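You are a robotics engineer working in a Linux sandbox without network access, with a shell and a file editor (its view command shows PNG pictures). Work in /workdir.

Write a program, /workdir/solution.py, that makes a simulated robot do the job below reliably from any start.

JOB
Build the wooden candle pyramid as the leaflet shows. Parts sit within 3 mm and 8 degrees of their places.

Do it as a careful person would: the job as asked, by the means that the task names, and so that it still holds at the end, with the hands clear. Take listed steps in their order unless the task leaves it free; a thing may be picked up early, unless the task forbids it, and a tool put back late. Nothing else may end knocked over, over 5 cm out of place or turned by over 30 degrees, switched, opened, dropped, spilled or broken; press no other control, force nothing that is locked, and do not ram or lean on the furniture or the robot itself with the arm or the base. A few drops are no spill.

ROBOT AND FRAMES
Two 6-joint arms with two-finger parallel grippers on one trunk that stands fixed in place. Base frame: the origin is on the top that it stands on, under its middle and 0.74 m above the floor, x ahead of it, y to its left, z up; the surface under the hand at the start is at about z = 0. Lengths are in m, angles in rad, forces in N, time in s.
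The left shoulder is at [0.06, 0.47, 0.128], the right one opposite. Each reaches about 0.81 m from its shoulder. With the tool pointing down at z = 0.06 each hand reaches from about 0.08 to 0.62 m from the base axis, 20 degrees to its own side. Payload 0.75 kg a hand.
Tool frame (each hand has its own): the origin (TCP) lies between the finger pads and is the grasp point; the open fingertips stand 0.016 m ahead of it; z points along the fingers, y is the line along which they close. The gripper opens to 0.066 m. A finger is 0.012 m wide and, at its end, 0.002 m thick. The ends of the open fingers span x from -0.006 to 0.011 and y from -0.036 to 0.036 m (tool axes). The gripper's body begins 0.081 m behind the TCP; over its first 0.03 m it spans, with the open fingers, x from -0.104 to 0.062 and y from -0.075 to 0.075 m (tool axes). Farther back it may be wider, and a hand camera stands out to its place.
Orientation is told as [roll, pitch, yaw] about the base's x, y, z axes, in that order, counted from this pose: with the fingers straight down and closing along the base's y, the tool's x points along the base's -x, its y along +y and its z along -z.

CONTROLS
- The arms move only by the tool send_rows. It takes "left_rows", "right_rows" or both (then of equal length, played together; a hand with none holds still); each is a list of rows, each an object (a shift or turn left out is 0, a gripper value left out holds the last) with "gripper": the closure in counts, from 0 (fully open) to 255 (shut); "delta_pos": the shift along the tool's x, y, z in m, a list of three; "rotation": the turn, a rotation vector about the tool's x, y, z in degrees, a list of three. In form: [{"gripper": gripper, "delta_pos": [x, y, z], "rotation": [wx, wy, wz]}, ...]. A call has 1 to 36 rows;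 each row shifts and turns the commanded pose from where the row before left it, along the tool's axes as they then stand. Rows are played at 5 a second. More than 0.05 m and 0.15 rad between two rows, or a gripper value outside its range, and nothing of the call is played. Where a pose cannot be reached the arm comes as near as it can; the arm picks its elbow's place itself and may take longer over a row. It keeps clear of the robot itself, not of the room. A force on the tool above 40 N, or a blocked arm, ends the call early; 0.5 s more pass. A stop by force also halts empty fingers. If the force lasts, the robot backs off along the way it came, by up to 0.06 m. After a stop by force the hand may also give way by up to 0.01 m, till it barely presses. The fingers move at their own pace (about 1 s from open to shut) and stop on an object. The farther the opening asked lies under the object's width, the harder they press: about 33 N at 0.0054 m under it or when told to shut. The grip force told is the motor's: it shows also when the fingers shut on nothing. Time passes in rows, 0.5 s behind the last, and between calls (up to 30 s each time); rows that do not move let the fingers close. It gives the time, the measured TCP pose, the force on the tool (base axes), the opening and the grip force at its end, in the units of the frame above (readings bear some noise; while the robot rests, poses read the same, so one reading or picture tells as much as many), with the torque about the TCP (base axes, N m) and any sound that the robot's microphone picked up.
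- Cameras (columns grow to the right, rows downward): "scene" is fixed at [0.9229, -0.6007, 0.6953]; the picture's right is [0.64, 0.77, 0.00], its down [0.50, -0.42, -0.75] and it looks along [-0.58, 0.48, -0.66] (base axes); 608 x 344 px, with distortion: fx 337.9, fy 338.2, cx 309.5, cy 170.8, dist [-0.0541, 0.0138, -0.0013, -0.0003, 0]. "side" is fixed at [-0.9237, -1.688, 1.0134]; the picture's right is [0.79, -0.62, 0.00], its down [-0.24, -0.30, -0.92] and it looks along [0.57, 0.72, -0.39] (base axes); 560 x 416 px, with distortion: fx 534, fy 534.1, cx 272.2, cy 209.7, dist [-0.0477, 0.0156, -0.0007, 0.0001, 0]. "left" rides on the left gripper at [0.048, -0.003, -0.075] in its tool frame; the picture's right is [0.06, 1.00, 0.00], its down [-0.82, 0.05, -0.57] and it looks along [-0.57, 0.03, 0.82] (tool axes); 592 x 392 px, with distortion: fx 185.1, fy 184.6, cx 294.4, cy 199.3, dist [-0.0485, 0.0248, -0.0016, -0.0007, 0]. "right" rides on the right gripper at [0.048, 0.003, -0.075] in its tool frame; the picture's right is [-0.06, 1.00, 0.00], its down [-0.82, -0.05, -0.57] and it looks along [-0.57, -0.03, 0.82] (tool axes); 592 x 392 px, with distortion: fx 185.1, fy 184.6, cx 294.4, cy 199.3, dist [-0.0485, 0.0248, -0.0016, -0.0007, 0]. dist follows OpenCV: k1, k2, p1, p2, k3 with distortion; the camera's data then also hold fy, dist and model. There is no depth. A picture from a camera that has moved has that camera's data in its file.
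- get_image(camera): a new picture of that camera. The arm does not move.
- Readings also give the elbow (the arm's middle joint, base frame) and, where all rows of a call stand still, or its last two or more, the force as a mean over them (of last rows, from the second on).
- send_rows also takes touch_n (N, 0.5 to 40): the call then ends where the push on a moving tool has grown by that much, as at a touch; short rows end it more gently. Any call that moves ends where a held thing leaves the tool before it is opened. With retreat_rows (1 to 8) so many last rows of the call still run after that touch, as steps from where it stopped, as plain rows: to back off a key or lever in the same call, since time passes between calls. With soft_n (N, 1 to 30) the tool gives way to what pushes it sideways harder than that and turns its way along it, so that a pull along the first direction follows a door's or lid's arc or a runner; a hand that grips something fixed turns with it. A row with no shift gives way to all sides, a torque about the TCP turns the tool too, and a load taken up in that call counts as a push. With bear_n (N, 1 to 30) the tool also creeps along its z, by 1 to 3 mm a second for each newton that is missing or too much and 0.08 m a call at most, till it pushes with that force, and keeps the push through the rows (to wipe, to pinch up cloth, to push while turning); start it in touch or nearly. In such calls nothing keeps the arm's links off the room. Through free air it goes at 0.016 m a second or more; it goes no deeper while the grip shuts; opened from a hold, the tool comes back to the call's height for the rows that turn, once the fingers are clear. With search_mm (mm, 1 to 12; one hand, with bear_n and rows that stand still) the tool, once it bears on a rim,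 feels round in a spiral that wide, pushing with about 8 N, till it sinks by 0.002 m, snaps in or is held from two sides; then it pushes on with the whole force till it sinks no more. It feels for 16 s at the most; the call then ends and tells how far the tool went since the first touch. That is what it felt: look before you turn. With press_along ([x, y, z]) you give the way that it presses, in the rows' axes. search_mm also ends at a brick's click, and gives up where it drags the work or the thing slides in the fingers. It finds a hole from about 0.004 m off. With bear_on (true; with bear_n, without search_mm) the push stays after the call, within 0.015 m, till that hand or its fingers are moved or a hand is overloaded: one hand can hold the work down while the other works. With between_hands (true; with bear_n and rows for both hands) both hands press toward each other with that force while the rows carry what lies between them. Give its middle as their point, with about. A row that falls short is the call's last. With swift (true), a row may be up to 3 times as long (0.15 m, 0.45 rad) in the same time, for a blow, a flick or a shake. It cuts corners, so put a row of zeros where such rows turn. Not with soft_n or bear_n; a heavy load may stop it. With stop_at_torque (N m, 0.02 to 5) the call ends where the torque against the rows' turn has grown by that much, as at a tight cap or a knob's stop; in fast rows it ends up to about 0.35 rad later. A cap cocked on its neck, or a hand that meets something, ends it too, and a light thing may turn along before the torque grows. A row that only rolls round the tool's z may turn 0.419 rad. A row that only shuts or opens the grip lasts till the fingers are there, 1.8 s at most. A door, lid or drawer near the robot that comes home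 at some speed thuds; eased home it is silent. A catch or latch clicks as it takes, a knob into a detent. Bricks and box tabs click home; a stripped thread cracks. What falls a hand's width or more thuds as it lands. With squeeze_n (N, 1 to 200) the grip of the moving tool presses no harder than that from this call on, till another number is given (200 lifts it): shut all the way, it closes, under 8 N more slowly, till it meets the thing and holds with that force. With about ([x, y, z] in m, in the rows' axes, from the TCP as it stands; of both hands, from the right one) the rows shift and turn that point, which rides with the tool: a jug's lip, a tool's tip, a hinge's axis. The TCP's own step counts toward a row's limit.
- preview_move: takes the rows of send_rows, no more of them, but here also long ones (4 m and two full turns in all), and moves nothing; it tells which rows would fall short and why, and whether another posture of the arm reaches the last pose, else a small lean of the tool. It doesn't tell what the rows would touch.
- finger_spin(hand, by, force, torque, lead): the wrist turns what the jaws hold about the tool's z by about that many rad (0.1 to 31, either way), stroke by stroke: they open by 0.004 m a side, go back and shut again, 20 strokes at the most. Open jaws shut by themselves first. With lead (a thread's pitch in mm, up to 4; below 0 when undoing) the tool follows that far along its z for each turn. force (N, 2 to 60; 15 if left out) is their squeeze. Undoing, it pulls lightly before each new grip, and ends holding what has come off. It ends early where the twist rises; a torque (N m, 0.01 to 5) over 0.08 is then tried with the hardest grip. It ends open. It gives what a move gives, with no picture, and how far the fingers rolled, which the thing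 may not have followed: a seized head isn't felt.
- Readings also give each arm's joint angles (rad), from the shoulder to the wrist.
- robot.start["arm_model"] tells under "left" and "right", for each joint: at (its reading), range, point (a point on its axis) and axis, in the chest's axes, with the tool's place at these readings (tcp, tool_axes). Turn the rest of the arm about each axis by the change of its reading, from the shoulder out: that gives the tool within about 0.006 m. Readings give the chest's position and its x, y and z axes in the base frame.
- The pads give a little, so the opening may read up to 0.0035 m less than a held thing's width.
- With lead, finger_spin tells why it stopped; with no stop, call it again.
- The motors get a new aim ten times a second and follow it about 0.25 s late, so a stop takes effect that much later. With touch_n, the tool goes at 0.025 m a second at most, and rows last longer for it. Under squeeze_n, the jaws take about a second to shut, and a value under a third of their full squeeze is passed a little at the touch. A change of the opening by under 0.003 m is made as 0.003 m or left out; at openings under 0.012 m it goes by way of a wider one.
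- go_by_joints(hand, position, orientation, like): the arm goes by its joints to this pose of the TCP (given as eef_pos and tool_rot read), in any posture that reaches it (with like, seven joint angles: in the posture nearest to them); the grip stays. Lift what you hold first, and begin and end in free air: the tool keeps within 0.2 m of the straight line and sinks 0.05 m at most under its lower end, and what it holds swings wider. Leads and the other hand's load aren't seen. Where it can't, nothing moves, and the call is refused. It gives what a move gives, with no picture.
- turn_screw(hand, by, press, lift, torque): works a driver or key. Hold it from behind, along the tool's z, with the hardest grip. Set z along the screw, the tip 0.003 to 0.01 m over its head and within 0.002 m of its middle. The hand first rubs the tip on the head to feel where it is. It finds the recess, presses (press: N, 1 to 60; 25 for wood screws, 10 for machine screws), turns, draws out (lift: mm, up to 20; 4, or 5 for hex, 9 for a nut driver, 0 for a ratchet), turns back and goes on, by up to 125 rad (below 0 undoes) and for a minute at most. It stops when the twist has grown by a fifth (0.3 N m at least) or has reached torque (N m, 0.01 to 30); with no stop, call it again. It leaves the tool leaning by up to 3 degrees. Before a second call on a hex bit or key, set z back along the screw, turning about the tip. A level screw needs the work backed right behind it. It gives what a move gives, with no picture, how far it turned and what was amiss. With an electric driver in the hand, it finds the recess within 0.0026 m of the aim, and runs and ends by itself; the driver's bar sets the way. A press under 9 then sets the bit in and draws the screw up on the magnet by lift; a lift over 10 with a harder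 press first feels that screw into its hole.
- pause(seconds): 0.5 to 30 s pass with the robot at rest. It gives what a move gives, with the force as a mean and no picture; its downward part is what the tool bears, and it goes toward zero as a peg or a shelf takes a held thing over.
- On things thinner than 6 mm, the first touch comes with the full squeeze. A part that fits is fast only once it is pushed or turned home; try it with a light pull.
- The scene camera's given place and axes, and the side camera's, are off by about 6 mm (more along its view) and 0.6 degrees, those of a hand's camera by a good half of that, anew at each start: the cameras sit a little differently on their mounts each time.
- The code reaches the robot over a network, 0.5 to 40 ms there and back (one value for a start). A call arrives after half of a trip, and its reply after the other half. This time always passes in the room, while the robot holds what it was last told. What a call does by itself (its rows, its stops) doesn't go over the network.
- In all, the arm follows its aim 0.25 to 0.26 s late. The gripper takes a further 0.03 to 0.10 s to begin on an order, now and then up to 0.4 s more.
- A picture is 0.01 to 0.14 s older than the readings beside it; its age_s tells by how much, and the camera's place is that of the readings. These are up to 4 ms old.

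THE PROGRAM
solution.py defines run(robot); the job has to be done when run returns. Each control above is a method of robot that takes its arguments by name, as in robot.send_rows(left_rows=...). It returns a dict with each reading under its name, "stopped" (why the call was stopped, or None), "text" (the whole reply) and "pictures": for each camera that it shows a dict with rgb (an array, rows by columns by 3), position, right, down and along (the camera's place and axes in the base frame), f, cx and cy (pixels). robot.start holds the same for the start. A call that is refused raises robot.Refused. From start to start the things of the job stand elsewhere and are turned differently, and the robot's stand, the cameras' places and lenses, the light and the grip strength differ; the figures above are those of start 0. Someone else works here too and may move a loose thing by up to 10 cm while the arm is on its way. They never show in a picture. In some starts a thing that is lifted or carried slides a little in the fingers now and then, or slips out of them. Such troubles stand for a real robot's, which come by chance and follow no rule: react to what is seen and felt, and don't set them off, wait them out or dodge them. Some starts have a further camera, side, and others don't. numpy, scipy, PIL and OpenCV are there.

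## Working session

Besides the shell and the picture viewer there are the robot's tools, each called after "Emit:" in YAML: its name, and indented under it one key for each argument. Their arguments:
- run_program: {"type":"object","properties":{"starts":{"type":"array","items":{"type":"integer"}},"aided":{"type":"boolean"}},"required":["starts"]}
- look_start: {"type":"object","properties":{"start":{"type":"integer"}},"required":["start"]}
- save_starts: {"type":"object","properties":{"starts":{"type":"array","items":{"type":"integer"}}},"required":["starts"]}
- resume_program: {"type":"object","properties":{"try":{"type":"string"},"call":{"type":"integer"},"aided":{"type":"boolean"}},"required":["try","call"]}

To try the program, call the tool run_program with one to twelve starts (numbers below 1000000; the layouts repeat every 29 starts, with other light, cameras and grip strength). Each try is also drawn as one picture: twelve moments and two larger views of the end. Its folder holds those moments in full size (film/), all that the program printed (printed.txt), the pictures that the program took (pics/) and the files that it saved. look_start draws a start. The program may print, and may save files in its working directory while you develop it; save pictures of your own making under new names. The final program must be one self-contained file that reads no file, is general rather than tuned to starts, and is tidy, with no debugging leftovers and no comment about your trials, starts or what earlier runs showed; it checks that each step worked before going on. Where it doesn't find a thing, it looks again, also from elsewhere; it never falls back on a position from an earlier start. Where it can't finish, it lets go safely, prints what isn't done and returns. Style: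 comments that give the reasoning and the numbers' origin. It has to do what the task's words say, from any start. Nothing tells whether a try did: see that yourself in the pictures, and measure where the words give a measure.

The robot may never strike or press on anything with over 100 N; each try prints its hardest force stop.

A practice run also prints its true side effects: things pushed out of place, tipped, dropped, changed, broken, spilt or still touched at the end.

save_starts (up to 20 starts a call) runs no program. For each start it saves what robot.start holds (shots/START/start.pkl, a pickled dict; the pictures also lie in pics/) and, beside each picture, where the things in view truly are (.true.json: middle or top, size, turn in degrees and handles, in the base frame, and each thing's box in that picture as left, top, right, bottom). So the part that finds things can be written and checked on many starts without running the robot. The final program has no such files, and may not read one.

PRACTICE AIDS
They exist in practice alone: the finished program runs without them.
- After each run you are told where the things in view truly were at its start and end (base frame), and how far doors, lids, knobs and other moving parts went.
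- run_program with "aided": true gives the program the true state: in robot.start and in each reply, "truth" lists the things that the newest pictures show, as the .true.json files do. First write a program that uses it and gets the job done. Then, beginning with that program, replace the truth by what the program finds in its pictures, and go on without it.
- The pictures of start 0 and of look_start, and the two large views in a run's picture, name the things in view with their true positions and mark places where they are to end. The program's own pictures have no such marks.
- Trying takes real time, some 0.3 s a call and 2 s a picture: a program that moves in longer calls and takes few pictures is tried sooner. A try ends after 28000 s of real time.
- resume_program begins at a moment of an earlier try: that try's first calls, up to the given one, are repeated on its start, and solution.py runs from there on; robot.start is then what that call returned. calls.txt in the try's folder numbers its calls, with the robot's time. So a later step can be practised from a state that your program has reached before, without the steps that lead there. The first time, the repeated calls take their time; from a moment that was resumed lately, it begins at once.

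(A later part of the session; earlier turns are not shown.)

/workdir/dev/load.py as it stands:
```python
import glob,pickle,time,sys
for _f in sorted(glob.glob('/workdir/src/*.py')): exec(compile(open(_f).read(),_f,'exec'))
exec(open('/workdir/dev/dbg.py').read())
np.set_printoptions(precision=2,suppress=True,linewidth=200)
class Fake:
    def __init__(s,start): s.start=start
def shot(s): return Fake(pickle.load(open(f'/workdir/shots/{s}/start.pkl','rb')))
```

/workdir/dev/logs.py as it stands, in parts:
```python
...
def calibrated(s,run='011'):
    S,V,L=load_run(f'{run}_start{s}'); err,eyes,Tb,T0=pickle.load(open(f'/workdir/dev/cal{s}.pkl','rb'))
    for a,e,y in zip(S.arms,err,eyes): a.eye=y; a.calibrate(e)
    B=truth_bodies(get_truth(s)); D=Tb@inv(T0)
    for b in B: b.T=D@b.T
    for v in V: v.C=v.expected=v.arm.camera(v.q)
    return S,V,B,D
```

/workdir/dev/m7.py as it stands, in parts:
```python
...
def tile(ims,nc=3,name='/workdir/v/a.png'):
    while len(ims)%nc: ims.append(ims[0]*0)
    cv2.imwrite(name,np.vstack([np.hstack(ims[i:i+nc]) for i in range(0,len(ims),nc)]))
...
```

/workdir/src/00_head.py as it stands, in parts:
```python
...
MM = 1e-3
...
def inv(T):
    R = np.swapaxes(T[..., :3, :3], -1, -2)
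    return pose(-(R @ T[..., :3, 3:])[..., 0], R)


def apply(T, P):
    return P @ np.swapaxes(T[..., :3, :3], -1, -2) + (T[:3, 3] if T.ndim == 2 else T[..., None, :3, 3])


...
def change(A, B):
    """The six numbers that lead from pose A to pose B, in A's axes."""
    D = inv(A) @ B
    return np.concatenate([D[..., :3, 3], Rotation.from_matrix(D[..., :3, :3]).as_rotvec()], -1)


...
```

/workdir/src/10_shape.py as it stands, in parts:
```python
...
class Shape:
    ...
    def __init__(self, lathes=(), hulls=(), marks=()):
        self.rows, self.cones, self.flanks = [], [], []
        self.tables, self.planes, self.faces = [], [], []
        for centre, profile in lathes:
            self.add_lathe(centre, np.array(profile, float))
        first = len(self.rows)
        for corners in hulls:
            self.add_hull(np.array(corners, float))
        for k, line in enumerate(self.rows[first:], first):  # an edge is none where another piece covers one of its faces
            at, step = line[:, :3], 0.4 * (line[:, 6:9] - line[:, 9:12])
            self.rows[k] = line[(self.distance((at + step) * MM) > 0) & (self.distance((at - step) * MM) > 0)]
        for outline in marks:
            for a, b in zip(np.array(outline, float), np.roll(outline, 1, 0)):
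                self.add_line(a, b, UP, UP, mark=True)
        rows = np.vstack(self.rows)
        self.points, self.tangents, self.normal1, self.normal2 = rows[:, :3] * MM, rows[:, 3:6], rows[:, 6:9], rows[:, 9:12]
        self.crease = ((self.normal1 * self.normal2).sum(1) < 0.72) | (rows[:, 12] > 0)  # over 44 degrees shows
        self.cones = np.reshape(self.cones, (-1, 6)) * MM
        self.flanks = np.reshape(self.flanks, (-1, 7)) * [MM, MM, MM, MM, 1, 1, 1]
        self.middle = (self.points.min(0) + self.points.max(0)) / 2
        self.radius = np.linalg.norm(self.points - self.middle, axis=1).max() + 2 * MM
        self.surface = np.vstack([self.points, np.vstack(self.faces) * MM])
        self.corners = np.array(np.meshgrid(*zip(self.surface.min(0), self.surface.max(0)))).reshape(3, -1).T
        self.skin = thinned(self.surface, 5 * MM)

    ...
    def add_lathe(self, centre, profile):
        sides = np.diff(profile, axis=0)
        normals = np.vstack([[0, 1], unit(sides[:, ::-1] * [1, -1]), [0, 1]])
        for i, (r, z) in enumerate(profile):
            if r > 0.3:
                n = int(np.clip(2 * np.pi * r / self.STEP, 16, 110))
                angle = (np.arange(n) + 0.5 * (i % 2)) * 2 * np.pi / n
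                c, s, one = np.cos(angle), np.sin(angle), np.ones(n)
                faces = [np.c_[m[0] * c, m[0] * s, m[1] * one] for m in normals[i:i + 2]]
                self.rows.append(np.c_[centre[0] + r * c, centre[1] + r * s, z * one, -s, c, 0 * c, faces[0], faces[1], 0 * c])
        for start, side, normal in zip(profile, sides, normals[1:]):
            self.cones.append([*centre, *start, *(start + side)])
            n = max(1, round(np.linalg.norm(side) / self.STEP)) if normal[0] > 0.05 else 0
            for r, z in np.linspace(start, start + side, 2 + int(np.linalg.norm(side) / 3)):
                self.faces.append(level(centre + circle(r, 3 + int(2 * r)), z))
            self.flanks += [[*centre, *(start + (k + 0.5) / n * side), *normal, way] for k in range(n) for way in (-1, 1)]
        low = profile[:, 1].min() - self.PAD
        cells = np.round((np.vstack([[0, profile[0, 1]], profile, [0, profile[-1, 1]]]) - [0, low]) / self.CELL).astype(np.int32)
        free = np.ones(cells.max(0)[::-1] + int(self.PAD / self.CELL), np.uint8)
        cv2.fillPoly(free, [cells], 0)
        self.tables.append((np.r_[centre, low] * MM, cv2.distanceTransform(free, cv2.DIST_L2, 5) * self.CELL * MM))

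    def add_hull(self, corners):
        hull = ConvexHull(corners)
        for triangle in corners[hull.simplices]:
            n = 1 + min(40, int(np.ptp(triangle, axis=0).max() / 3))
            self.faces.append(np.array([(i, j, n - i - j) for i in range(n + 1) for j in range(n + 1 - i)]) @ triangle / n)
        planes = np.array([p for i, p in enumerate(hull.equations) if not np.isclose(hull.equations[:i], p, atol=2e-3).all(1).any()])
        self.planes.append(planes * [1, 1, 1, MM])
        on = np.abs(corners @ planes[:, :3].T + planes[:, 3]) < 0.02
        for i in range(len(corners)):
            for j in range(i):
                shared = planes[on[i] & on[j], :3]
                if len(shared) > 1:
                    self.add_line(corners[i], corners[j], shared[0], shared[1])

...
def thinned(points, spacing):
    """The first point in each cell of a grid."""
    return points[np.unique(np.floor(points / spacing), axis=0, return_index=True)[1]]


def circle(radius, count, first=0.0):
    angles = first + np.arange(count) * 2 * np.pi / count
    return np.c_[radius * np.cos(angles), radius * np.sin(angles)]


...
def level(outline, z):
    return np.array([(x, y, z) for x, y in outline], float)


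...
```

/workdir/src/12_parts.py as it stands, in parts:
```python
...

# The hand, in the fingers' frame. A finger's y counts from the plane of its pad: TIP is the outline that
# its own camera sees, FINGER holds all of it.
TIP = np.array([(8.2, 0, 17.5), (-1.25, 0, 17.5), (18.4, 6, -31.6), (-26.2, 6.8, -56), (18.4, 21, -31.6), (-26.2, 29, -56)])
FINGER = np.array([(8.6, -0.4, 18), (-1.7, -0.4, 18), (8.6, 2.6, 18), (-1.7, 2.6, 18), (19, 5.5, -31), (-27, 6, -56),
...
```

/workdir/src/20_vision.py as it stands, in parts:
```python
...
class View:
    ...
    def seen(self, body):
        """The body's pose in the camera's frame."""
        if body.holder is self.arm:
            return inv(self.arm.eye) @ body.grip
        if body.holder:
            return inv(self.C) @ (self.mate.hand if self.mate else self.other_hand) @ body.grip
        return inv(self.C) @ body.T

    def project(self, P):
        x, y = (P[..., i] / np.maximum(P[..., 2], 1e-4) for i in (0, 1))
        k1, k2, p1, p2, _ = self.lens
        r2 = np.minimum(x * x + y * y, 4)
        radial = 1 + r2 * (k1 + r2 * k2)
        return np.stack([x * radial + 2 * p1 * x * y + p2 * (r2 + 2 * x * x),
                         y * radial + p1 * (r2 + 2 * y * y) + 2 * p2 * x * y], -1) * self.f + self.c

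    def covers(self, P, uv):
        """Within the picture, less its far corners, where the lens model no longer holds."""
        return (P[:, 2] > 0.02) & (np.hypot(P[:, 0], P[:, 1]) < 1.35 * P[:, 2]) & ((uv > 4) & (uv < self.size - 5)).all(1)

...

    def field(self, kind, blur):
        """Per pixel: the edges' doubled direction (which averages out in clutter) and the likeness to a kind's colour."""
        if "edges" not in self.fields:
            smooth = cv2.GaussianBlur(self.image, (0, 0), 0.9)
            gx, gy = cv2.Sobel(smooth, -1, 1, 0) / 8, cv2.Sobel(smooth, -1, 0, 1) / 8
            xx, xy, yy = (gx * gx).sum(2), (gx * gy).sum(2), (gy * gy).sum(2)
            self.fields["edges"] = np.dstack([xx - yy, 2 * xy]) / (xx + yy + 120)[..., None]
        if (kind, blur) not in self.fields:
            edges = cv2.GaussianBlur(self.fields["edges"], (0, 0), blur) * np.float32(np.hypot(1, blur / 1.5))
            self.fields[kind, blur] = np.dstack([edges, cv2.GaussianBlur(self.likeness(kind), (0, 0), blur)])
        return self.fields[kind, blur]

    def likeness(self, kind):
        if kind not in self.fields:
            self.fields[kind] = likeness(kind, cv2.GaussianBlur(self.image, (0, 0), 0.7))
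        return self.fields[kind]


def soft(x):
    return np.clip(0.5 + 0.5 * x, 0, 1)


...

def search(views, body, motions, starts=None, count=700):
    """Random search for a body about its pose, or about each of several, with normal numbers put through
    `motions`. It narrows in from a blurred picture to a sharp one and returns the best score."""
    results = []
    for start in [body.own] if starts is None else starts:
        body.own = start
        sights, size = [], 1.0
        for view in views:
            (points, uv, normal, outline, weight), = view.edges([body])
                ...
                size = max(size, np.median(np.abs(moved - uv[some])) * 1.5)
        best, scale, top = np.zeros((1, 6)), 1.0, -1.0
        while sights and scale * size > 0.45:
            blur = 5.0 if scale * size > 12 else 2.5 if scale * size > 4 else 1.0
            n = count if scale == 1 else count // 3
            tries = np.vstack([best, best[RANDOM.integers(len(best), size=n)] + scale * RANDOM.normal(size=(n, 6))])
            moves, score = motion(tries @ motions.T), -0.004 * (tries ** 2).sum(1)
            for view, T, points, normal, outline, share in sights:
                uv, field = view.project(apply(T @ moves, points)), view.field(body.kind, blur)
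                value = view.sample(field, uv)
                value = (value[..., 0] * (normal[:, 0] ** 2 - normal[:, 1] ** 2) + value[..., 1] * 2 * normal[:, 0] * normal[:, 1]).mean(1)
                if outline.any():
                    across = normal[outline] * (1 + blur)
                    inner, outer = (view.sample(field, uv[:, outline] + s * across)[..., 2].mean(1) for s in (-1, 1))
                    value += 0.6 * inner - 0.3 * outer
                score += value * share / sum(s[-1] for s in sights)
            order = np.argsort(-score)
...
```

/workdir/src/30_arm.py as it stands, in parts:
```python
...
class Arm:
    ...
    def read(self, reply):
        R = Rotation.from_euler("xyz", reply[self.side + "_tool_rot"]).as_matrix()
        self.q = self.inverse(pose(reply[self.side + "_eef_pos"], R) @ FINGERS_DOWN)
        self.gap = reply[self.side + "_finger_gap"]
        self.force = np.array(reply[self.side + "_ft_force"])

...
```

View /workdir/v/a.png

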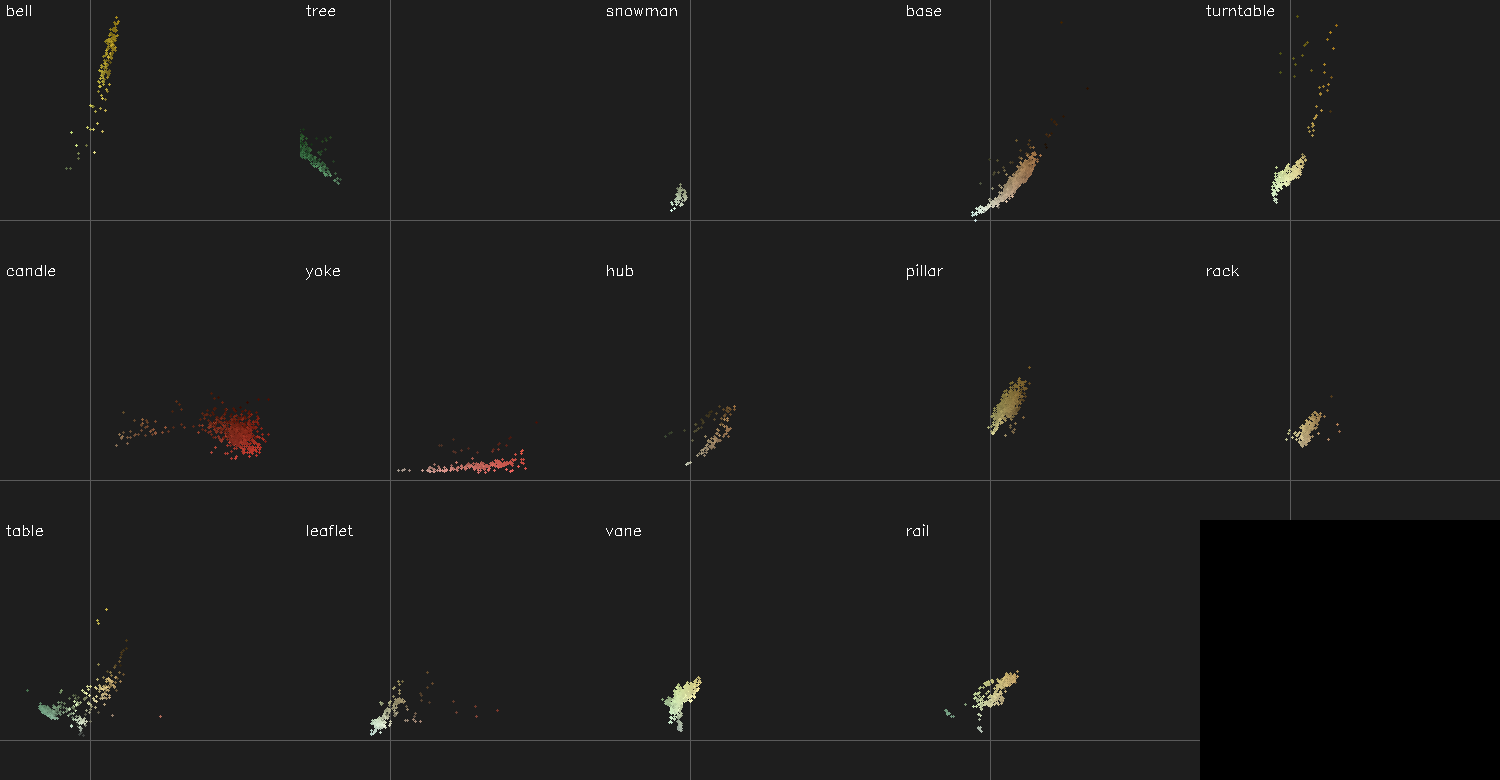

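```bash
cd /workdir && python3 - <<'E'
s=open('src/20_vision.py').read()
a=s.index('def soft(x)'); b=s.index('def search(')
s=s[:a]+'''def above(x, limit, width):
    return np.clip(0.5 + 0.5 * (x - limit) / width, 0, 1)


def likeness(colour, image):
    """How well each pixel suits a colour, 0 to 1. The limits lie between the clusters of the parts' pixels,
    in log ratios of the channels, which shadows hardly change."""
    r, g, b = np.log(np.moveaxis(image, -1, 0) + 12)
    warm, yellow, light = r - g, g - b, (r + g + b) / 3
    wood = above(warm, -0.17, 0.05) * above(-warm, -0.42, 0.08) * above(-yellow, -0.75, 0.1) * above(light, 4.15, 0.2)
    return {"black": lambda: above(-g, -4.2, 0.25),
            "green": lambda: above(yellow - warm, 0.72, 0.12) * above(-warm, 0.3, 0.1),
            "red": lambda: above(warm - 0.5 * yellow, 0.24, 0.1),
            "yellow": lambda: above(yellow - warm, 0.54, 0.1) * above(warm, -0.14, 0.06) * above(yellow, 0.5, 0.1),
            "white": lambda: wood * above(-yellow, -0.25, 0.05) * above(-warm, -0.04, 0.05) * above(light, 4.6, 0.2),
            "pale": lambda: wood * above(yellow - 2 * warm, 0.2, 0.09) * above(yellow, 0.15, 0.05),
            "brown": lambda: wood * above(2 * warm - yellow, -0.14, 0.09),
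            "wood": lambda: wood * above(yellow + warm, 0.14, 0.06)}[colour]()


'''+s[b:]
s=s.replace('''    def field(self, kind, blur):
        """Per pixel: the edges' doubled direction (which averages out in clutter) and the likeness to a kind's colour."""''','''    def field(self, colour, blur):
        """Per pixel: the edges' doubled direction (which averages out in clutter) and the likeness to a colour."""''')
s=s.replace('(kind, blur) not in','(colour, blur) not in').replace('self.fields[kind, blur]','self.fields[colour, blur]').replace('self.likeness(kind)','self.likeness(colour)')
s=s.replace('''    def likeness(self, kind):
        if kind not in self.fields:
            self.fields[kind] = likeness(kind, cv2.GaussianBlur(self.image, (0, 0), 0.7))
        return self.fields[kind]''','''    def likeness(self, colour):
        return likeness(colour, cv2.GaussianBlur(self.image, (0, 0), 0.7))

    def open_to(self, bodies):
        """Per pixel: 1 where neither a hand nor one of these bodies stands in the picture."""
        mask = np.ones(self.size[::-1], np.float32)
        other = inv(self.C) @ self.other_hand
        for shape, T in (self.near_screens + [(shape, other @ T) for shape, T in self.far_screens]
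                         + [(b.shape, self.seen(b)) for b in bodies]):
            for piece in shape.pieces:
                P = apply(T, piece)
                P = P[(P[:, 2] > 0.005) & (np.hypot(P[:, 0], P[:, 1]) < 2.5 * P[:, 2])]
                if len(P) > 2:
                    cv2.fillConvexPoly(mask, cv2.convexHull(np.round(self.project(P)).astype(np.int32)), 0)
        return cv2.erode(mask, np.ones((3, 3)))''')
s=s.replace('view.field(body.kind, blur)','view.field(COLOURS[body.kind], blur)')
open('src/20_vision.py','w').write(s)

s=open('src/10_shape.py').read()
s=s.replace('self.tables, self.planes, self.faces = [], [], []','self.tables, self.planes, self.pieces = [], [], []  # pieces: points all over each convex piece')
s=s.replace('np.vstack(self.faces) * MM])','*self.pieces])')
s=s.replace('''            for r, z in np.linspace(start, start + side, 2 + int(np.linalg.norm(side) / 3)):
                self.faces.append(level(centre + circle(r, 3 + int(2 * r)), z))
''','''            rings = np.linspace(start, start + side, 2 + int(np.linalg.norm(side) / 3))
            self.pieces.append(np.vstack([level(centre + circle(r, 3 + int(2 * r)), z) for r, z in rings]) * MM)
''')
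s=s.replace('''        for triangle in corners[hull.simplices]:
            n = 1 + min(40, int(np.ptp(triangle, axis=0).max() / 3))
            self.faces.append(np.array([(i, j, n - i - j) for i in range(n + 1) for j in range(n + 1 - i)]) @ triangle / n)
''','''        n = 1 + min(30, int(np.ptp(corners, axis=0).max() / 3))
        shares = np.array([(i, j, n - i - j) for i in range(n + 1) for j in range(n + 1 - i)]) / n
        self.pieces.append(thinned(np.vstack([corners, *(shares @ corners[hull.simplices])]) * MM, 2 * MM))
''')
open('src/10_shape.py','w').write(s)
s=open('src/12_parts.py').read()
s=s.replace('''

# The hand, in''','''
COLOURS = dict(base="brown", hub="brown", turntable="pale", vane="pale", pillar="pale", rack="wood", rail="wood", holder="wood",
               yoke="red", candle="red", bell="yellow", star="yellow", tree="green", snowman="white", leaflet="white", tips="black")

# The hand, in''')
open('src/12_parts.py','w').write(s)
E
cat > src/46_find.py <<'E'
# ---------------------------------------------------------------------------- finding things

class Map:
    """Pictures laid over one another as seen from above, on a grid over a region (x0, x1, y0, y1)."""

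    CELL = 2.5 * MM

    def __init__(self, views, region):
        self.views, self.corner = views, np.array(region[::2])
        self.x, self.y = np.meshgrid(np.arange(*region[:2], self.CELL), np.arange(*region[2:], self.CELL), indexing="ij")
        self.sights = {}

    def lay(self, images, masks, z):
        """The mean of the images at height z, near and steep sights counting most."""
        if z not in self.sights:
            self.sights[z] = []
            for view in self.views:
                P = apply(inv(view.C), np.c_[self.x.ravel(), self.y.ravel(), np.full(self.x.size, z)])
                far = np.linalg.norm(P, axis=1)
                cells = np.flatnonzero((far < 0.55) & (P[:, 2] > 0.55 * far))
                uv = view.project(P[cells])
                good = view.covers(P[cells], uv)
                u, v = np.round(uv[good]).astype(np.int32).T
                self.sights[z].append((cells[good].astype(np.int32), v * view.size[0] + u,
                                       (abs(view.C[2, 3] - z) ** 3 / far[cells[good]] ** 6).astype(np.float32)))
        total, weights = np.zeros(self.x.size, np.float32), np.full(self.x.size, 1.0, np.float32)
        for (cells, pixels, weight), image, mask in zip(self.sights[z], images, masks):
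            weight = weight * mask.ravel()[pixels]
            total[cells] += weight * image.ravel()[pixels]
            weights[cells] += weight
        return (total / weights).reshape(self.x.shape)
E
cat > /tmp/d2.py <<'E'
exec(open('/workdir/dev/logs.py').read())
ims=[]
for s in (4,6):
    S,V,B,D=calibrated(s); t=time.time(); M=Map(V,(-0.12,0.75,-0.72,0.66)); masks=[v.open_to([]) for v in V]; t1=time.time()
    rgb=np.dstack([M.lay([v.image[...,k].copy() for v in V],masks,0.015) for k in(2,1,0)]); t2=time.time()
    L={c:M.lay([v.likeness(c) for v in V],masks,0.015) for c in('pale','brown','wood','yellow','white','green','red')}; print(t1-t,t2-t1,time.time()-t2)
    for im in (rgb,np.dstack([L['pale'],L['wood'],L['brown']])*255,np.dstack([L['white'],L['yellow']+L['green'],L['red']+L['yellow']])*255):
        ims.append(cv2.resize(np.clip(im,0,255).astype(np.uint8)[::-1,::-1],None,fx=1.2,fy=1.2))
tile(ims,3)
E
python3 /tmp/d2.py
```

```text
0.07990622520446777 0.41176724433898926 0.7503633499145508
0.07308673858642578 0.36644816398620605 0.677152156829834
```

```bash
cd /workdir; ls; wc -l src/*.py dev/*.py; cat mk; cat /tmp/d2.py
```

```text
dev
lay.py
mk
pics
runs
shots
solution.py
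src
start0
v
    78 src/00_head.py
   171 src/10_shape.py
    79 src/12_parts.py
   259 src/20_vision.py
   170 src/30_arm.py
   119 src/40_space.py
    78 src/45_calibrate.py
    31 src/46_find.py
    12 dev/an.py
   147 dev/ba.py
    13 dev/dbg.py
    12 dev/geo0.py
   109 dev/geom.py
    24 dev/kin.py
     7 dev/load.py
    36 dev/logs.py
    20 dev/m1.py
    19 dev/m2.py
    22 dev/m3.py
    18 dev/m4.py
    37 dev/m5.py
    20 dev/m6.py
    28 dev/m7.py
    66 dev/m8.py
    64 dev/pmodels.py
    19 dev/rec.py
    13 dev/scene17.py
    21 dev/simrobot.py
    46 dev/x0.py
    11 dev/x1.py
    37 dev/x2.py
    35 dev/x3.py
    24 dev/x4.py
    23 dev/x5.py
    39 dev/x6.py
    53 dev/xlib.py
  1960 total
#!/bin/bash
cd /workdir; cat src/*.py "$@" > solution.py
exec(open('/workdir/dev/logs.py').read())
ims=[]
for s in (4,6):
    S,V,B,D=calibrated(s); t=time.time(); M=Map(V,(-0.12,0.75,-0.72,0.66)); masks=[v.open_to([]) for v in V]; t1=time.time()
    rgb=np.dstack([M.lay([v.image[...,k].copy() for v in V],masks,0.015) for k in(2,1,0)]); t2=time.time()
    L={c:M.lay([v.likeness(c) for v in V],masks,0.015) for c in('pale','brown','wood','yellow','white','green','red')}; print(t1-t,t2-t1,time.time()-t2)
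    for im in (rgb,np.dstack([L['pale'],L['wood'],L['brown']])*255,np.dstack([L['white'],L['yellow']+L['green'],L['red']+L['yellow']])*255):
        ims.append(cv2.resize(np.clip(im,0,255).astype(np.uint8)[::-1,::-1],None,fx=1.2,fy=1.2))
tile(ims,3)
```

View /workdir/v/a.png

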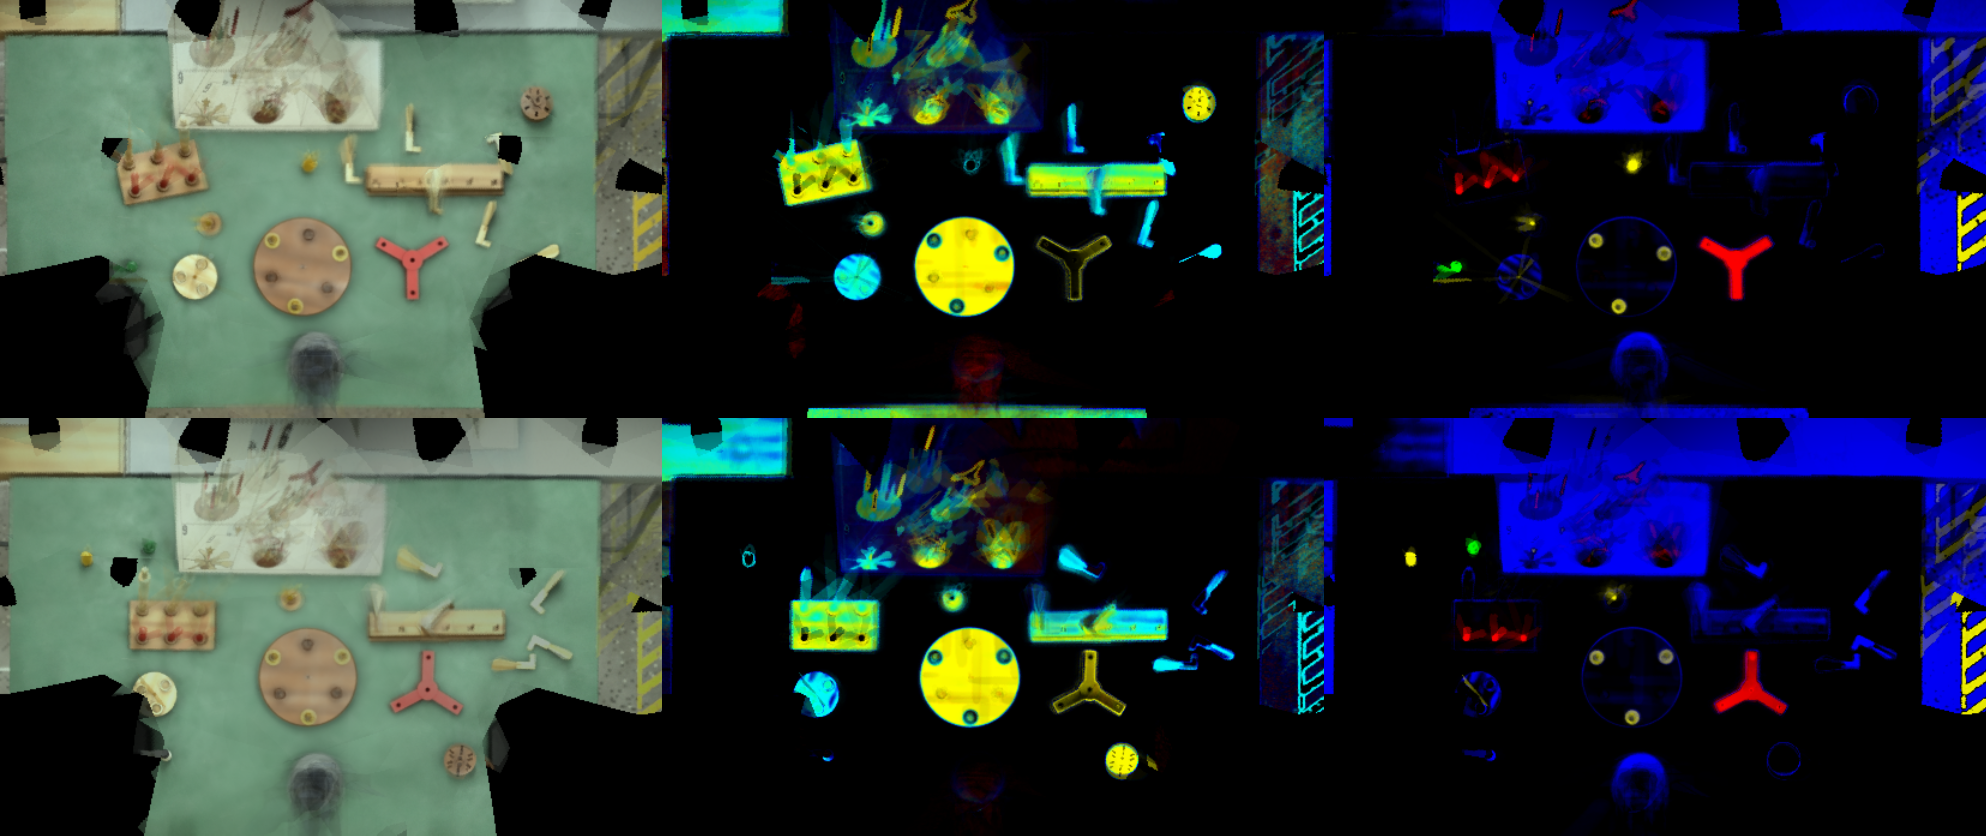

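```bash
cd /workdir; cat src/00_head.py src/10_shape.py src/12_parts.py
```

```text
"""Builds the wooden candle pyramid with two soft arms and their hand cameras."""
import os

for _pool in ("OPENBLAS_NUM_THREADS", "OMP_NUM_THREADS"):
    os.environ.setdefault(_pool, "1")  # the matrices here are small; threads only cost time

import cv2
import numpy as np
from scipy.spatial import ConvexHull, cKDTree
from scipy.spatial.transform import Rotation

cv2.setNumThreads(1)
MM = 1e-3
DEG = np.pi / 180
UP = np.array([0.0, 0.0, 1.0])


class Trouble(Exception):
    """A step did not work out; the message says which."""


# ---------------------------------------------------------------------------- poses (4 x 4)

def pose(p=(0, 0, 0), R=np.eye(3)):
    p, R = np.asarray(p, float), np.asarray(R, float)
    T = np.zeros(np.broadcast_shapes(p.shape[:-1], R.shape[:-2]) + (4, 4))
    T[..., :3, :3], T[..., :3, 3], T[..., 3, 3] = R, p, 1
    return T


def shift(x=0.0, y=0.0, z=0.0):
    return pose(np.stack(np.broadcast_arrays(x, y, z), -1))


def turn(axis, angle):
    """Turn about the x, y or z axis (0, 1, 2); the angle may be an array."""
    T = pose(np.zeros(np.shape(angle) + (3,)))
    i, j = (axis + 1) % 3, (axis + 2) % 3
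    T[..., i, i] = T[..., j, j] = np.cos(angle)
    T[..., j, i] = np.sin(angle)
    T[..., i, j] = -T[..., j, i]
    return T


def inv(T):
    R = np.swapaxes(T[..., :3, :3], -1, -2)
    return pose(-(R @ T[..., :3, 3:])[..., 0], R)


def apply(T, P):
    return P @ np.swapaxes(T[..., :3, :3], -1, -2) + (T[:3, 3] if T.ndim == 2 else T[..., None, :3, 3])


def unit(v):
    return v / np.maximum(np.linalg.norm(v, axis=-1, keepdims=True), 1e-12)


def motion(d):
    """The pose for six numbers: a shift and a rotation vector."""
    d = np.asarray(d, float)
    return pose(d[..., :3], Rotation.from_rotvec(d[..., 3:]).as_matrix())


def change(A, B):
    """The six numbers that lead from pose A to pose B, in A's axes."""
    D = inv(A) @ B
    return np.concatenate([D[..., :3, 3], Rotation.from_matrix(D[..., :3, :3]).as_rotvec()], -1)


def heading(T):
    return np.arctan2(T[1, 0], T[0, 0])


def lean(T):
    """Angle between a pose's z axis and the vertical."""
    return np.arccos(np.clip(T[..., 2, 2], -1, 1))


# ---------------------------------------------------------------------------- solids

class Shape:
    """A solid given in mm: lathes (centre, profile of (radius, height) from bottom to top), convex hulls
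    (their corners) and marks (outlines of holes in level faces). It knows its edges, what it hides from an
    eye, and how far points are from it."""

    STEP = 2.5   # mm between edge points
    CELL = 0.5   # mm, grid of the lathes' distance tables
    PAD = 30.0   # mm by which these tables reach beyond the lathe

    def __init__(self, lathes=(), hulls=(), marks=()):
        self.rows, self.cones, self.flanks = [], [], []
        self.tables, self.planes, self.pieces = [], [], []  # pieces: points all over each convex piece
        for centre, profile in lathes:
            self.add_lathe(centre, np.array(profile, float))
        first = len(self.rows)
        for corners in hulls:
            self.add_hull(np.array(corners, float))
        for k, line in enumerate(self.rows[first:], first):  # an edge is none where another piece covers one of its faces
            at, step = line[:, :3], 0.4 * (line[:, 6:9] - line[:, 9:12])
            self.rows[k] = line[(self.distance((at + step) * MM) > 0) & (self.distance((at - step) * MM) > 0)]
        for outline in marks:
            for a, b in zip(np.array(outline, float), np.roll(outline, 1, 0)):
                self.add_line(a, b, UP, UP, mark=True)
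        rows = np.vstack(self.rows)
        self.points, self.tangents, self.normal1, self.normal2 = rows[:, :3] * MM, rows[:, 3:6], rows[:, 6:9], rows[:, 9:12]
        self.crease = ((self.normal1 * self.normal2).sum(1) < 0.72) | (rows[:, 12] > 0)  # over 44 degrees shows
        self.cones = np.reshape(self.cones, (-1, 6)) * MM
        self.flanks = np.reshape(self.flanks, (-1, 7)) * [MM, MM, MM, MM, 1, 1, 1]
        self.middle = (self.points.min(0) + self.points.max(0)) / 2
        self.radius = np.linalg.norm(self.points - self.middle, axis=1).max() + 2 * MM
        self.surface = np.vstack([self.points, *self.pieces])
        self.corners = np.array(np.meshgrid(*zip(self.surface.min(0), self.surface.max(0)))).reshape(3, -1).T
        self.skin = thinned(self.surface, 5 * MM)

    def add_line(self, a, b, normal1, normal2, mark=False):
        n = max(1, round(np.linalg.norm(b - a) / self.STEP))
        along = (np.arange(n)[:, None] + 0.5) / n
        self.rows.append(np.c_[a + along * (b - a), np.tile(np.r_[unit(b - a), normal1, normal2, mark], (n, 1))])

    def add_lathe(self, centre, profile):
        sides = np.diff(profile, axis=0)
        normals = np.vstack([[0, 1], unit(sides[:, ::-1] * [1, -1]), [0, 1]])
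        for i, (r, z) in enumerate(profile):
            if r > 0.3:
                n = int(np.clip(2 * np.pi * r / self.STEP, 16, 110))
                angle = (np.arange(n) + 0.5 * (i % 2)) * 2 * np.pi / n
                c, s, one = np.cos(angle), np.sin(angle), np.ones(n)
                faces = [np.c_[m[0] * c, m[0] * s, m[1] * one] for m in normals[i:i + 2]]
                self.rows.append(np.c_[centre[0] + r * c, centre[1] + r * s, z * one, -s, c, 0 * c, faces[0], faces[1], 0 * c])
        for start, side, normal in zip(profile, sides, normals[1:]):
            self.cones.append([*centre, *start, *(start + side)])
            n = max(1, round(np.linalg.norm(side) / self.STEP)) if normal[0] > 0.05 else 0
            rings = np.linspace(start, start + side, 2 + int(np.linalg.norm(side) / 3))
            self.pieces.append(np.vstack([level(centre + circle(r, 3 + int(2 * r)), z) for r, z in rings]) * MM)
            self.flanks += [[*centre, *(start + (k + 0.5) / n * side), *normal, way] for k in range(n) for way in (-1, 1)]
        low = profile[:, 1].min() - self.PAD
        cells = np.round((np.vstack([[0, profile[0, 1]], profile, [0, profile[-1, 1]]]) - [0, low]) / self.CELL).astype(np.int32)
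        free = np.ones(cells.max(0)[::-1] + int(self.PAD / self.CELL), np.uint8)
        cv2.fillPoly(free, [cells], 0)
        self.tables.append((np.r_[centre, low] * MM, cv2.distanceTransform(free, cv2.DIST_L2, 5) * self.CELL * MM))

    def add_hull(self, corners):
        hull = ConvexHull(corners)
        n = 1 + min(30, int(np.ptp(corners, axis=0).max() / 3))
        shares = np.array([(i, j, n - i - j) for i in range(n + 1) for j in range(n + 1 - i)]) / n
        self.pieces.append(thinned(np.vstack([corners, *(shares @ corners[hull.simplices])]) * MM, 2 * MM))
        planes = np.array([p for i, p in enumerate(hull.equations) if not np.isclose(hull.equations[:i], p, atol=2e-3).all(1).any()])
        self.planes.append(planes * [1, 1, 1, MM])
        on = np.abs(corners @ planes[:, :3].T + planes[:, 3]) < 0.02
        for i in range(len(corners)):
            for j in range(i):
                shared = planes[on[i] & on[j], :3]
                if len(shared) > 1:
                    self.add_line(corners[i], corners[j], shared[0], shared[1])

    def edges(self, eye):
        """Edge points that face the eye: places, directions, outward normals, and which are outlines."""
        sight = eye - self.points
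        front1, front2 = (sight * self.normal1).sum(1) > 0, (sight * self.normal2).sum(1) > 0
        outline = front1 != front2
        shown = outline | (self.crease & front1)
        x, y, r, z, nr, nz, way = self.flanks.T  # a lathe's flank shows where the sight line grazes it
        graze = (nr * r - nz * (eye[2] - z)) / (nr * np.hypot(eye[0] - x, eye[1] - y) + 1e-12)
        angle = np.arctan2(eye[1] - y, eye[0] - x) + way * np.arccos(np.clip(graze, -1, 1))
        c, s, keep = np.cos(angle), np.sin(angle), np.abs(graze) < 1
        return (np.vstack([self.points[shown], np.c_[x + r * c, y + r * s, z][keep]]),
                np.vstack([self.tangents[shown], np.c_[-nz * c, -nz * s, nr][keep]]),
                np.vstack([unit(self.normal1 + self.normal2)[shown], np.c_[nr * c, nr * s, nz][keep]]),
                np.r_[outline[shown], np.ones(keep.sum(), bool)])

    def hides(self, eye, points):
        """Which points lie behind the solid (by over 0.8 mm, so that its own edges still show)."""
        hidden = np.zeros(len(points), bool)
        far = np.linalg.norm(points - eye, axis=1)
        rays, middle = (points - eye) / far[:, None], self.middle - eye
        along = rays @ middle
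        near = (middle @ middle - along ** 2 < self.radius ** 2) & (along - self.radius < far)
        if not near.any():
            return hidden
        rays, far = rays[near], far[near, None] - 0.8 * MM
        hit = np.zeros(len(rays), bool)
        dx, dy, dz = rays.T[:, :, None]
        with np.errstate(all="ignore"):
            level = self.cones[:, 3] == self.cones[:, 5]
            x, y, r0, z0, r1, z1 = self.cones[level].T
            t = (z0 - eye[2]) / dz
            r = np.hypot(eye[0] - x + t * dx, eye[1] - y + t * dy)
            hit |= ((t > 0) & (t < far) & ((r - r0) * (r - r1) < 0)).any(1)
            x, y, r0, z0, r1, z1 = self.cones[~level].T
            ox, oy, slope = eye[0] - x, eye[1] - y, (r1 - r0) / (z1 - z0)
            r = r0 + slope * (eye[2] - z0)
            a, b = dx * dx + dy * dy - (slope * dz) ** 2, ox * dx + oy * dy - r * slope * dz
            root = np.sqrt(b * b - a * (ox * ox + oy * oy - r * r))
            for t in ((-b - root) / a, (-b + root) / a):
                z = eye[2] + t * dz
                hit |= ((t > 0) & (t < far) & ((z - z0) * (z - z1) < 0)).any(1)
            for planes in self.planes:
                rate = rays @ planes[:, :3].T
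                t = -(planes[:, :3] @ eye + planes[:, 3] + 0.02 * MM) / rate
                enter, leave = np.where(rate < 0, t, 0).max(1), np.where(rate >= 0, t, 9).min(1)
                hit |= (enter < leave) & (enter < far[:, 0])
        hidden[near] = hit
        return hidden

    def distance(self, points):
        """Distance from the solid: zero or less inside, and never more than the true one."""
        best = np.full(len(points), np.inf)
        for origin, table in self.tables:
            p = (points - origin) / (self.CELL * MM)
            cell = np.stack([p[:, 2], np.hypot(p[:, 0], p[:, 1])])
            inside = np.clip(np.round(cell), 0, np.array(table.shape)[:, None] - 1).astype(int)
            beyond = np.hypot(*(cell - inside)) * self.CELL * MM
            best = np.minimum(best, np.hypot(table[inside[0], inside[1]], beyond))
        for planes in self.planes:
            best = np.minimum(best, (points @ planes[:, :3].T + planes[:, 3]).max(1))
        return best


def thinned(points, spacing):
    """The first point in each cell of a grid."""
    return points[np.unique(np.floor(points / spacing), axis=0, return_index=True)[1]]


def circle(radius, count, first=0.0):
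    angles = first + np.arange(count) * 2 * np.pi / count
    return np.c_[radius * np.cos(angles), radius * np.sin(angles)]


def prism(outline, z0, z1):
    return np.array([(x, y, z) for z in (z0, z1) for x, y in outline], float)


def rectangle(x0, x1, y0, y1):
    return [(x0, y0), (x1, y0), (x1, y1), (x0, y1)]


def level(outline, z):
    return np.array([(x, y, z) for x, y in outline], float)


def tube(outer, inner, bottom, top):
    return [(outer, bottom), (outer, top), (inner, top), (inner, bottom + 0.1), (0, bottom + 0.1)]


def solid(*profile):
    """A lathe about the origin, closed at both ends."""
    return (0, 0), [(0, profile[0][1]), *profile, (0, profile[-1][1])]


# Sizes in mm, measured by fitting these solids to close pictures. Each part stands on z = 0.
SOCKETS, CUPS, RINGS = circle(68, 3), circle(83, 3, np.pi / 3), circle(30, 3)
BLADE = [(23.9, -7), (73.8, -19.9), (84.7, -12), (84.7, 12), (73.8, 19.9), (23.9, 7)]
PITCH = shift(z=8.1) @ turn(0, 28.5 * DEG)  # the blade's plane in its vane
RAY = np.array([(x, y, z) for y in (-3.3, 3.3) for x, z in ((0, 0), (4.4, 6.07), (0, 16.8), (-4.4, 6.07))])
SHAPES = {
    "base": Shape([solid((101, 0), (103, 5), (103, 12.3), (100, 18.1)), ((0, 0), [(2.5, 18.1), (2.5, 25.6), (0, 25.6)])]
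                  + [(c, tube(12.9, 8.05, 18.1, 31)) for c in SOCKETS]
                  + [(c, [(16, 18.1), (16, 19)] + tube(10.15, 7.05, 19, 30)) for c in CUPS]),
    "turntable": Shape([solid((46, 10), (46, 16.2)), solid((4.05, 16.2), (4.05, 150)), solid((12, 0), (12, 10))]
                       + [(c, tube(12.4, 9.1, 16.2, 22)) for c in RINGS]),
    "tree": Shape([solid((8.2, 0), (8.2, 9), (11.7, 9.6), (11.9, 18.1), (9.6, 22.9), (10.05, 30.2), (8.2, 32.8), (0.6, 52))]),
    "snowman": Shape([solid((8.5, 0), (8.5, 8.2), (7.2, 10), (11.6, 16.1), (11.6, 24.4), (7.1, 30.6), (8.5, 34.2),
                            (8.8, 43.6), (8.9, 44.1), (5.3, 44.1), (5.3, 52))]),
    "bell": Shape([solid((8, 0), (8, 8), (11.7, 9.9), (12.1, 12.5), (9.5, 19.3), (9.4, 33.6), (7.1, 39.3), (2.9, 41.7),
                         (4, 45.6), (2, 48))]),
    "pillar": Shape([solid((7.7, 0), (7.8, 15.8), (7.2, 23.7), (6.5, 35.6), (7.7, 48), (7.9, 85), (6.1, 92.2), (7.95, 99.7),
                           (7.95, 108.6), (3.8, 108.6), (3.8, 122))]),
    "candle": Shape([solid((6.7, 0), (6.7, 63.2), (3.5, 68), (1.5, 70))]),
    "yoke": Shape([solid((21, 0), (21, 14))],
                  [apply(turn(2, k * 120 * DEG), prism(rectangle(10, 81.1, -10.9, 10.9), 0, 11.5)) for k in range(3)],
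                  [level(circle(4.9, 16), 14)] + [level(c + circle(4.75, 16), 11.5) for c in SOCKETS]),
    "hub": Shape([solid((9, 0), (9, 16), (31, 16), (31, 38)), ((0, 0), tube(8, 4.1, 38, 48))], (),
                 [apply(turn(2, k * 60 * DEG), level(rectangle(15.9, 26.15, -2.6, 2.6), 38)) for k in range(6)]),
    # A vane's origin lies on its peg's axis, in the underside of its bar; x leads out along the blade.
    "vane": Shape(hulls=[np.vstack([prism(rectangle(-5, 5, -2.4, 2.4), -16, 0), level(rectangle(-3.7, 3.7, -1.3, 1.3), -18)]),
                         prism(rectangle(-5, 33.7, -3.85, 3.85), 0, 14), apply(PITCH, prism(BLADE, -1.3, 1.3))]),
    "star": Shape([solid((3.7, 0), (3.7, 23))], [apply(shift(z=30.4) @ turn(1, k * 72 * DEG), RAY) for k in range(5)]),
    "holder": Shape([solid((22, 0), (22, 4.3)), ((0, 0), tube(9.7, 4.3, 4.3, 13.2))]),
    "rail": Shape((), [prism(rectangle(-12, 36, -141, 141), 8, 26), prism(rectangle(-14, 36, -141, 141), 0, 8)],
                  [level(rectangle(-5.5, 5.5, y - 3.3, y + 3.3), 26) for y in range(-125, 126, 50)]),
    "leaflet": Shape(hulls=[[(x, y, z) for y in (-200, 200) for x, z in ((0, 0), (5, 0), (130, 262), (135, 262))],
                            prism(rectangle(5, 190, -200, 200), 0, 4)]),
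    "rack": Shape([((x, y), tube(12.75, 8.7, 8, 17.8)) for x in (-30, 30) for y in (-60, 0, 60)],
                  [prism(rectangle(-51.7, 51.7, -84.7, 84.7), 0, 8)]),
}
COLOURS = dict(base="brown", hub="brown", turntable="pale", vane="pale", pillar="pale", rack="wood", rail="wood", holder="wood",
               yoke="red", candle="red", bell="yellow", star="yellow", tree="green", snowman="white", leaflet="white", tips="black")

# The hand, in the fingers' frame. A finger's y counts from the plane of its pad: TIP is the outline that
# its own camera sees, FINGER holds all of it.
TIP = np.array([(8.2, 0, 17.5), (-1.25, 0, 17.5), (18.4, 6, -31.6), (-26.2, 6.8, -56), (18.4, 21, -31.6), (-26.2, 29, -56)])
FINGER = np.array([(8.6, -0.4, 18), (-1.7, -0.4, 18), (8.6, 2.6, 18), (-1.7, 2.6, 18), (19, 5.5, -31), (-27, 6, -56),
                   (19, 22, -31), (-27, 30, -56), (23, 5, -83), (-21, 5, -83), (23, 43, -83), (-21, 43, -83), (22, 42, -46), (-21, 42, -46)])
SHAPES["tips"] = Shape(hulls=[(TIP + [0, 33, 0]) * [1, s, 1] for s in (-1, 1)])
FINGERS = [(s, Shape(hulls=[FINGER * [1, s, 1]])) for s in (-1, 1)]
PALM = Shape([solid((42, -235), (42, -111))],
             [prism(rectangle(-35, 35, -75, 75), -111, -81), prism(rectangle(-104, 0, -24, 24), -135, -81),
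              prism(rectangle(0, 62, -20, 20), -110, -78)])
LINK = Shape([solid((40, -30), (40, 330))])  # an upper arm or a forearm, along z
FOOT = Shape([solid((105, 0), (105, 15), (80, 20), (80, 160))], [prism(rectangle(-215, 0, -60, 60), 0, 60)])
MAST = Shape([solid((50, 0), (50, 60), (30, 80), (30, 600))])


class Body:
    """A thing on the table (T is its pose) or in a hand (grip is its pose in the fingers' frame)."""

    def __init__(self, kind, T):
        self.kind, self.shape, self.T = kind, SHAPES[kind], T
        self.holder = self.grip = None
        self.seated = False

    @property
    def place(self):
        return self.holder.hand() @ self.grip if self.holder else self.T

    @property
    def own(self):
        """The pose that fits work on."""
        return self.grip if self.holder else self.T

    @own.setter
    def own(self, T):
        if self.holder:
            self.grip = T
        else:
            self.T = T
```

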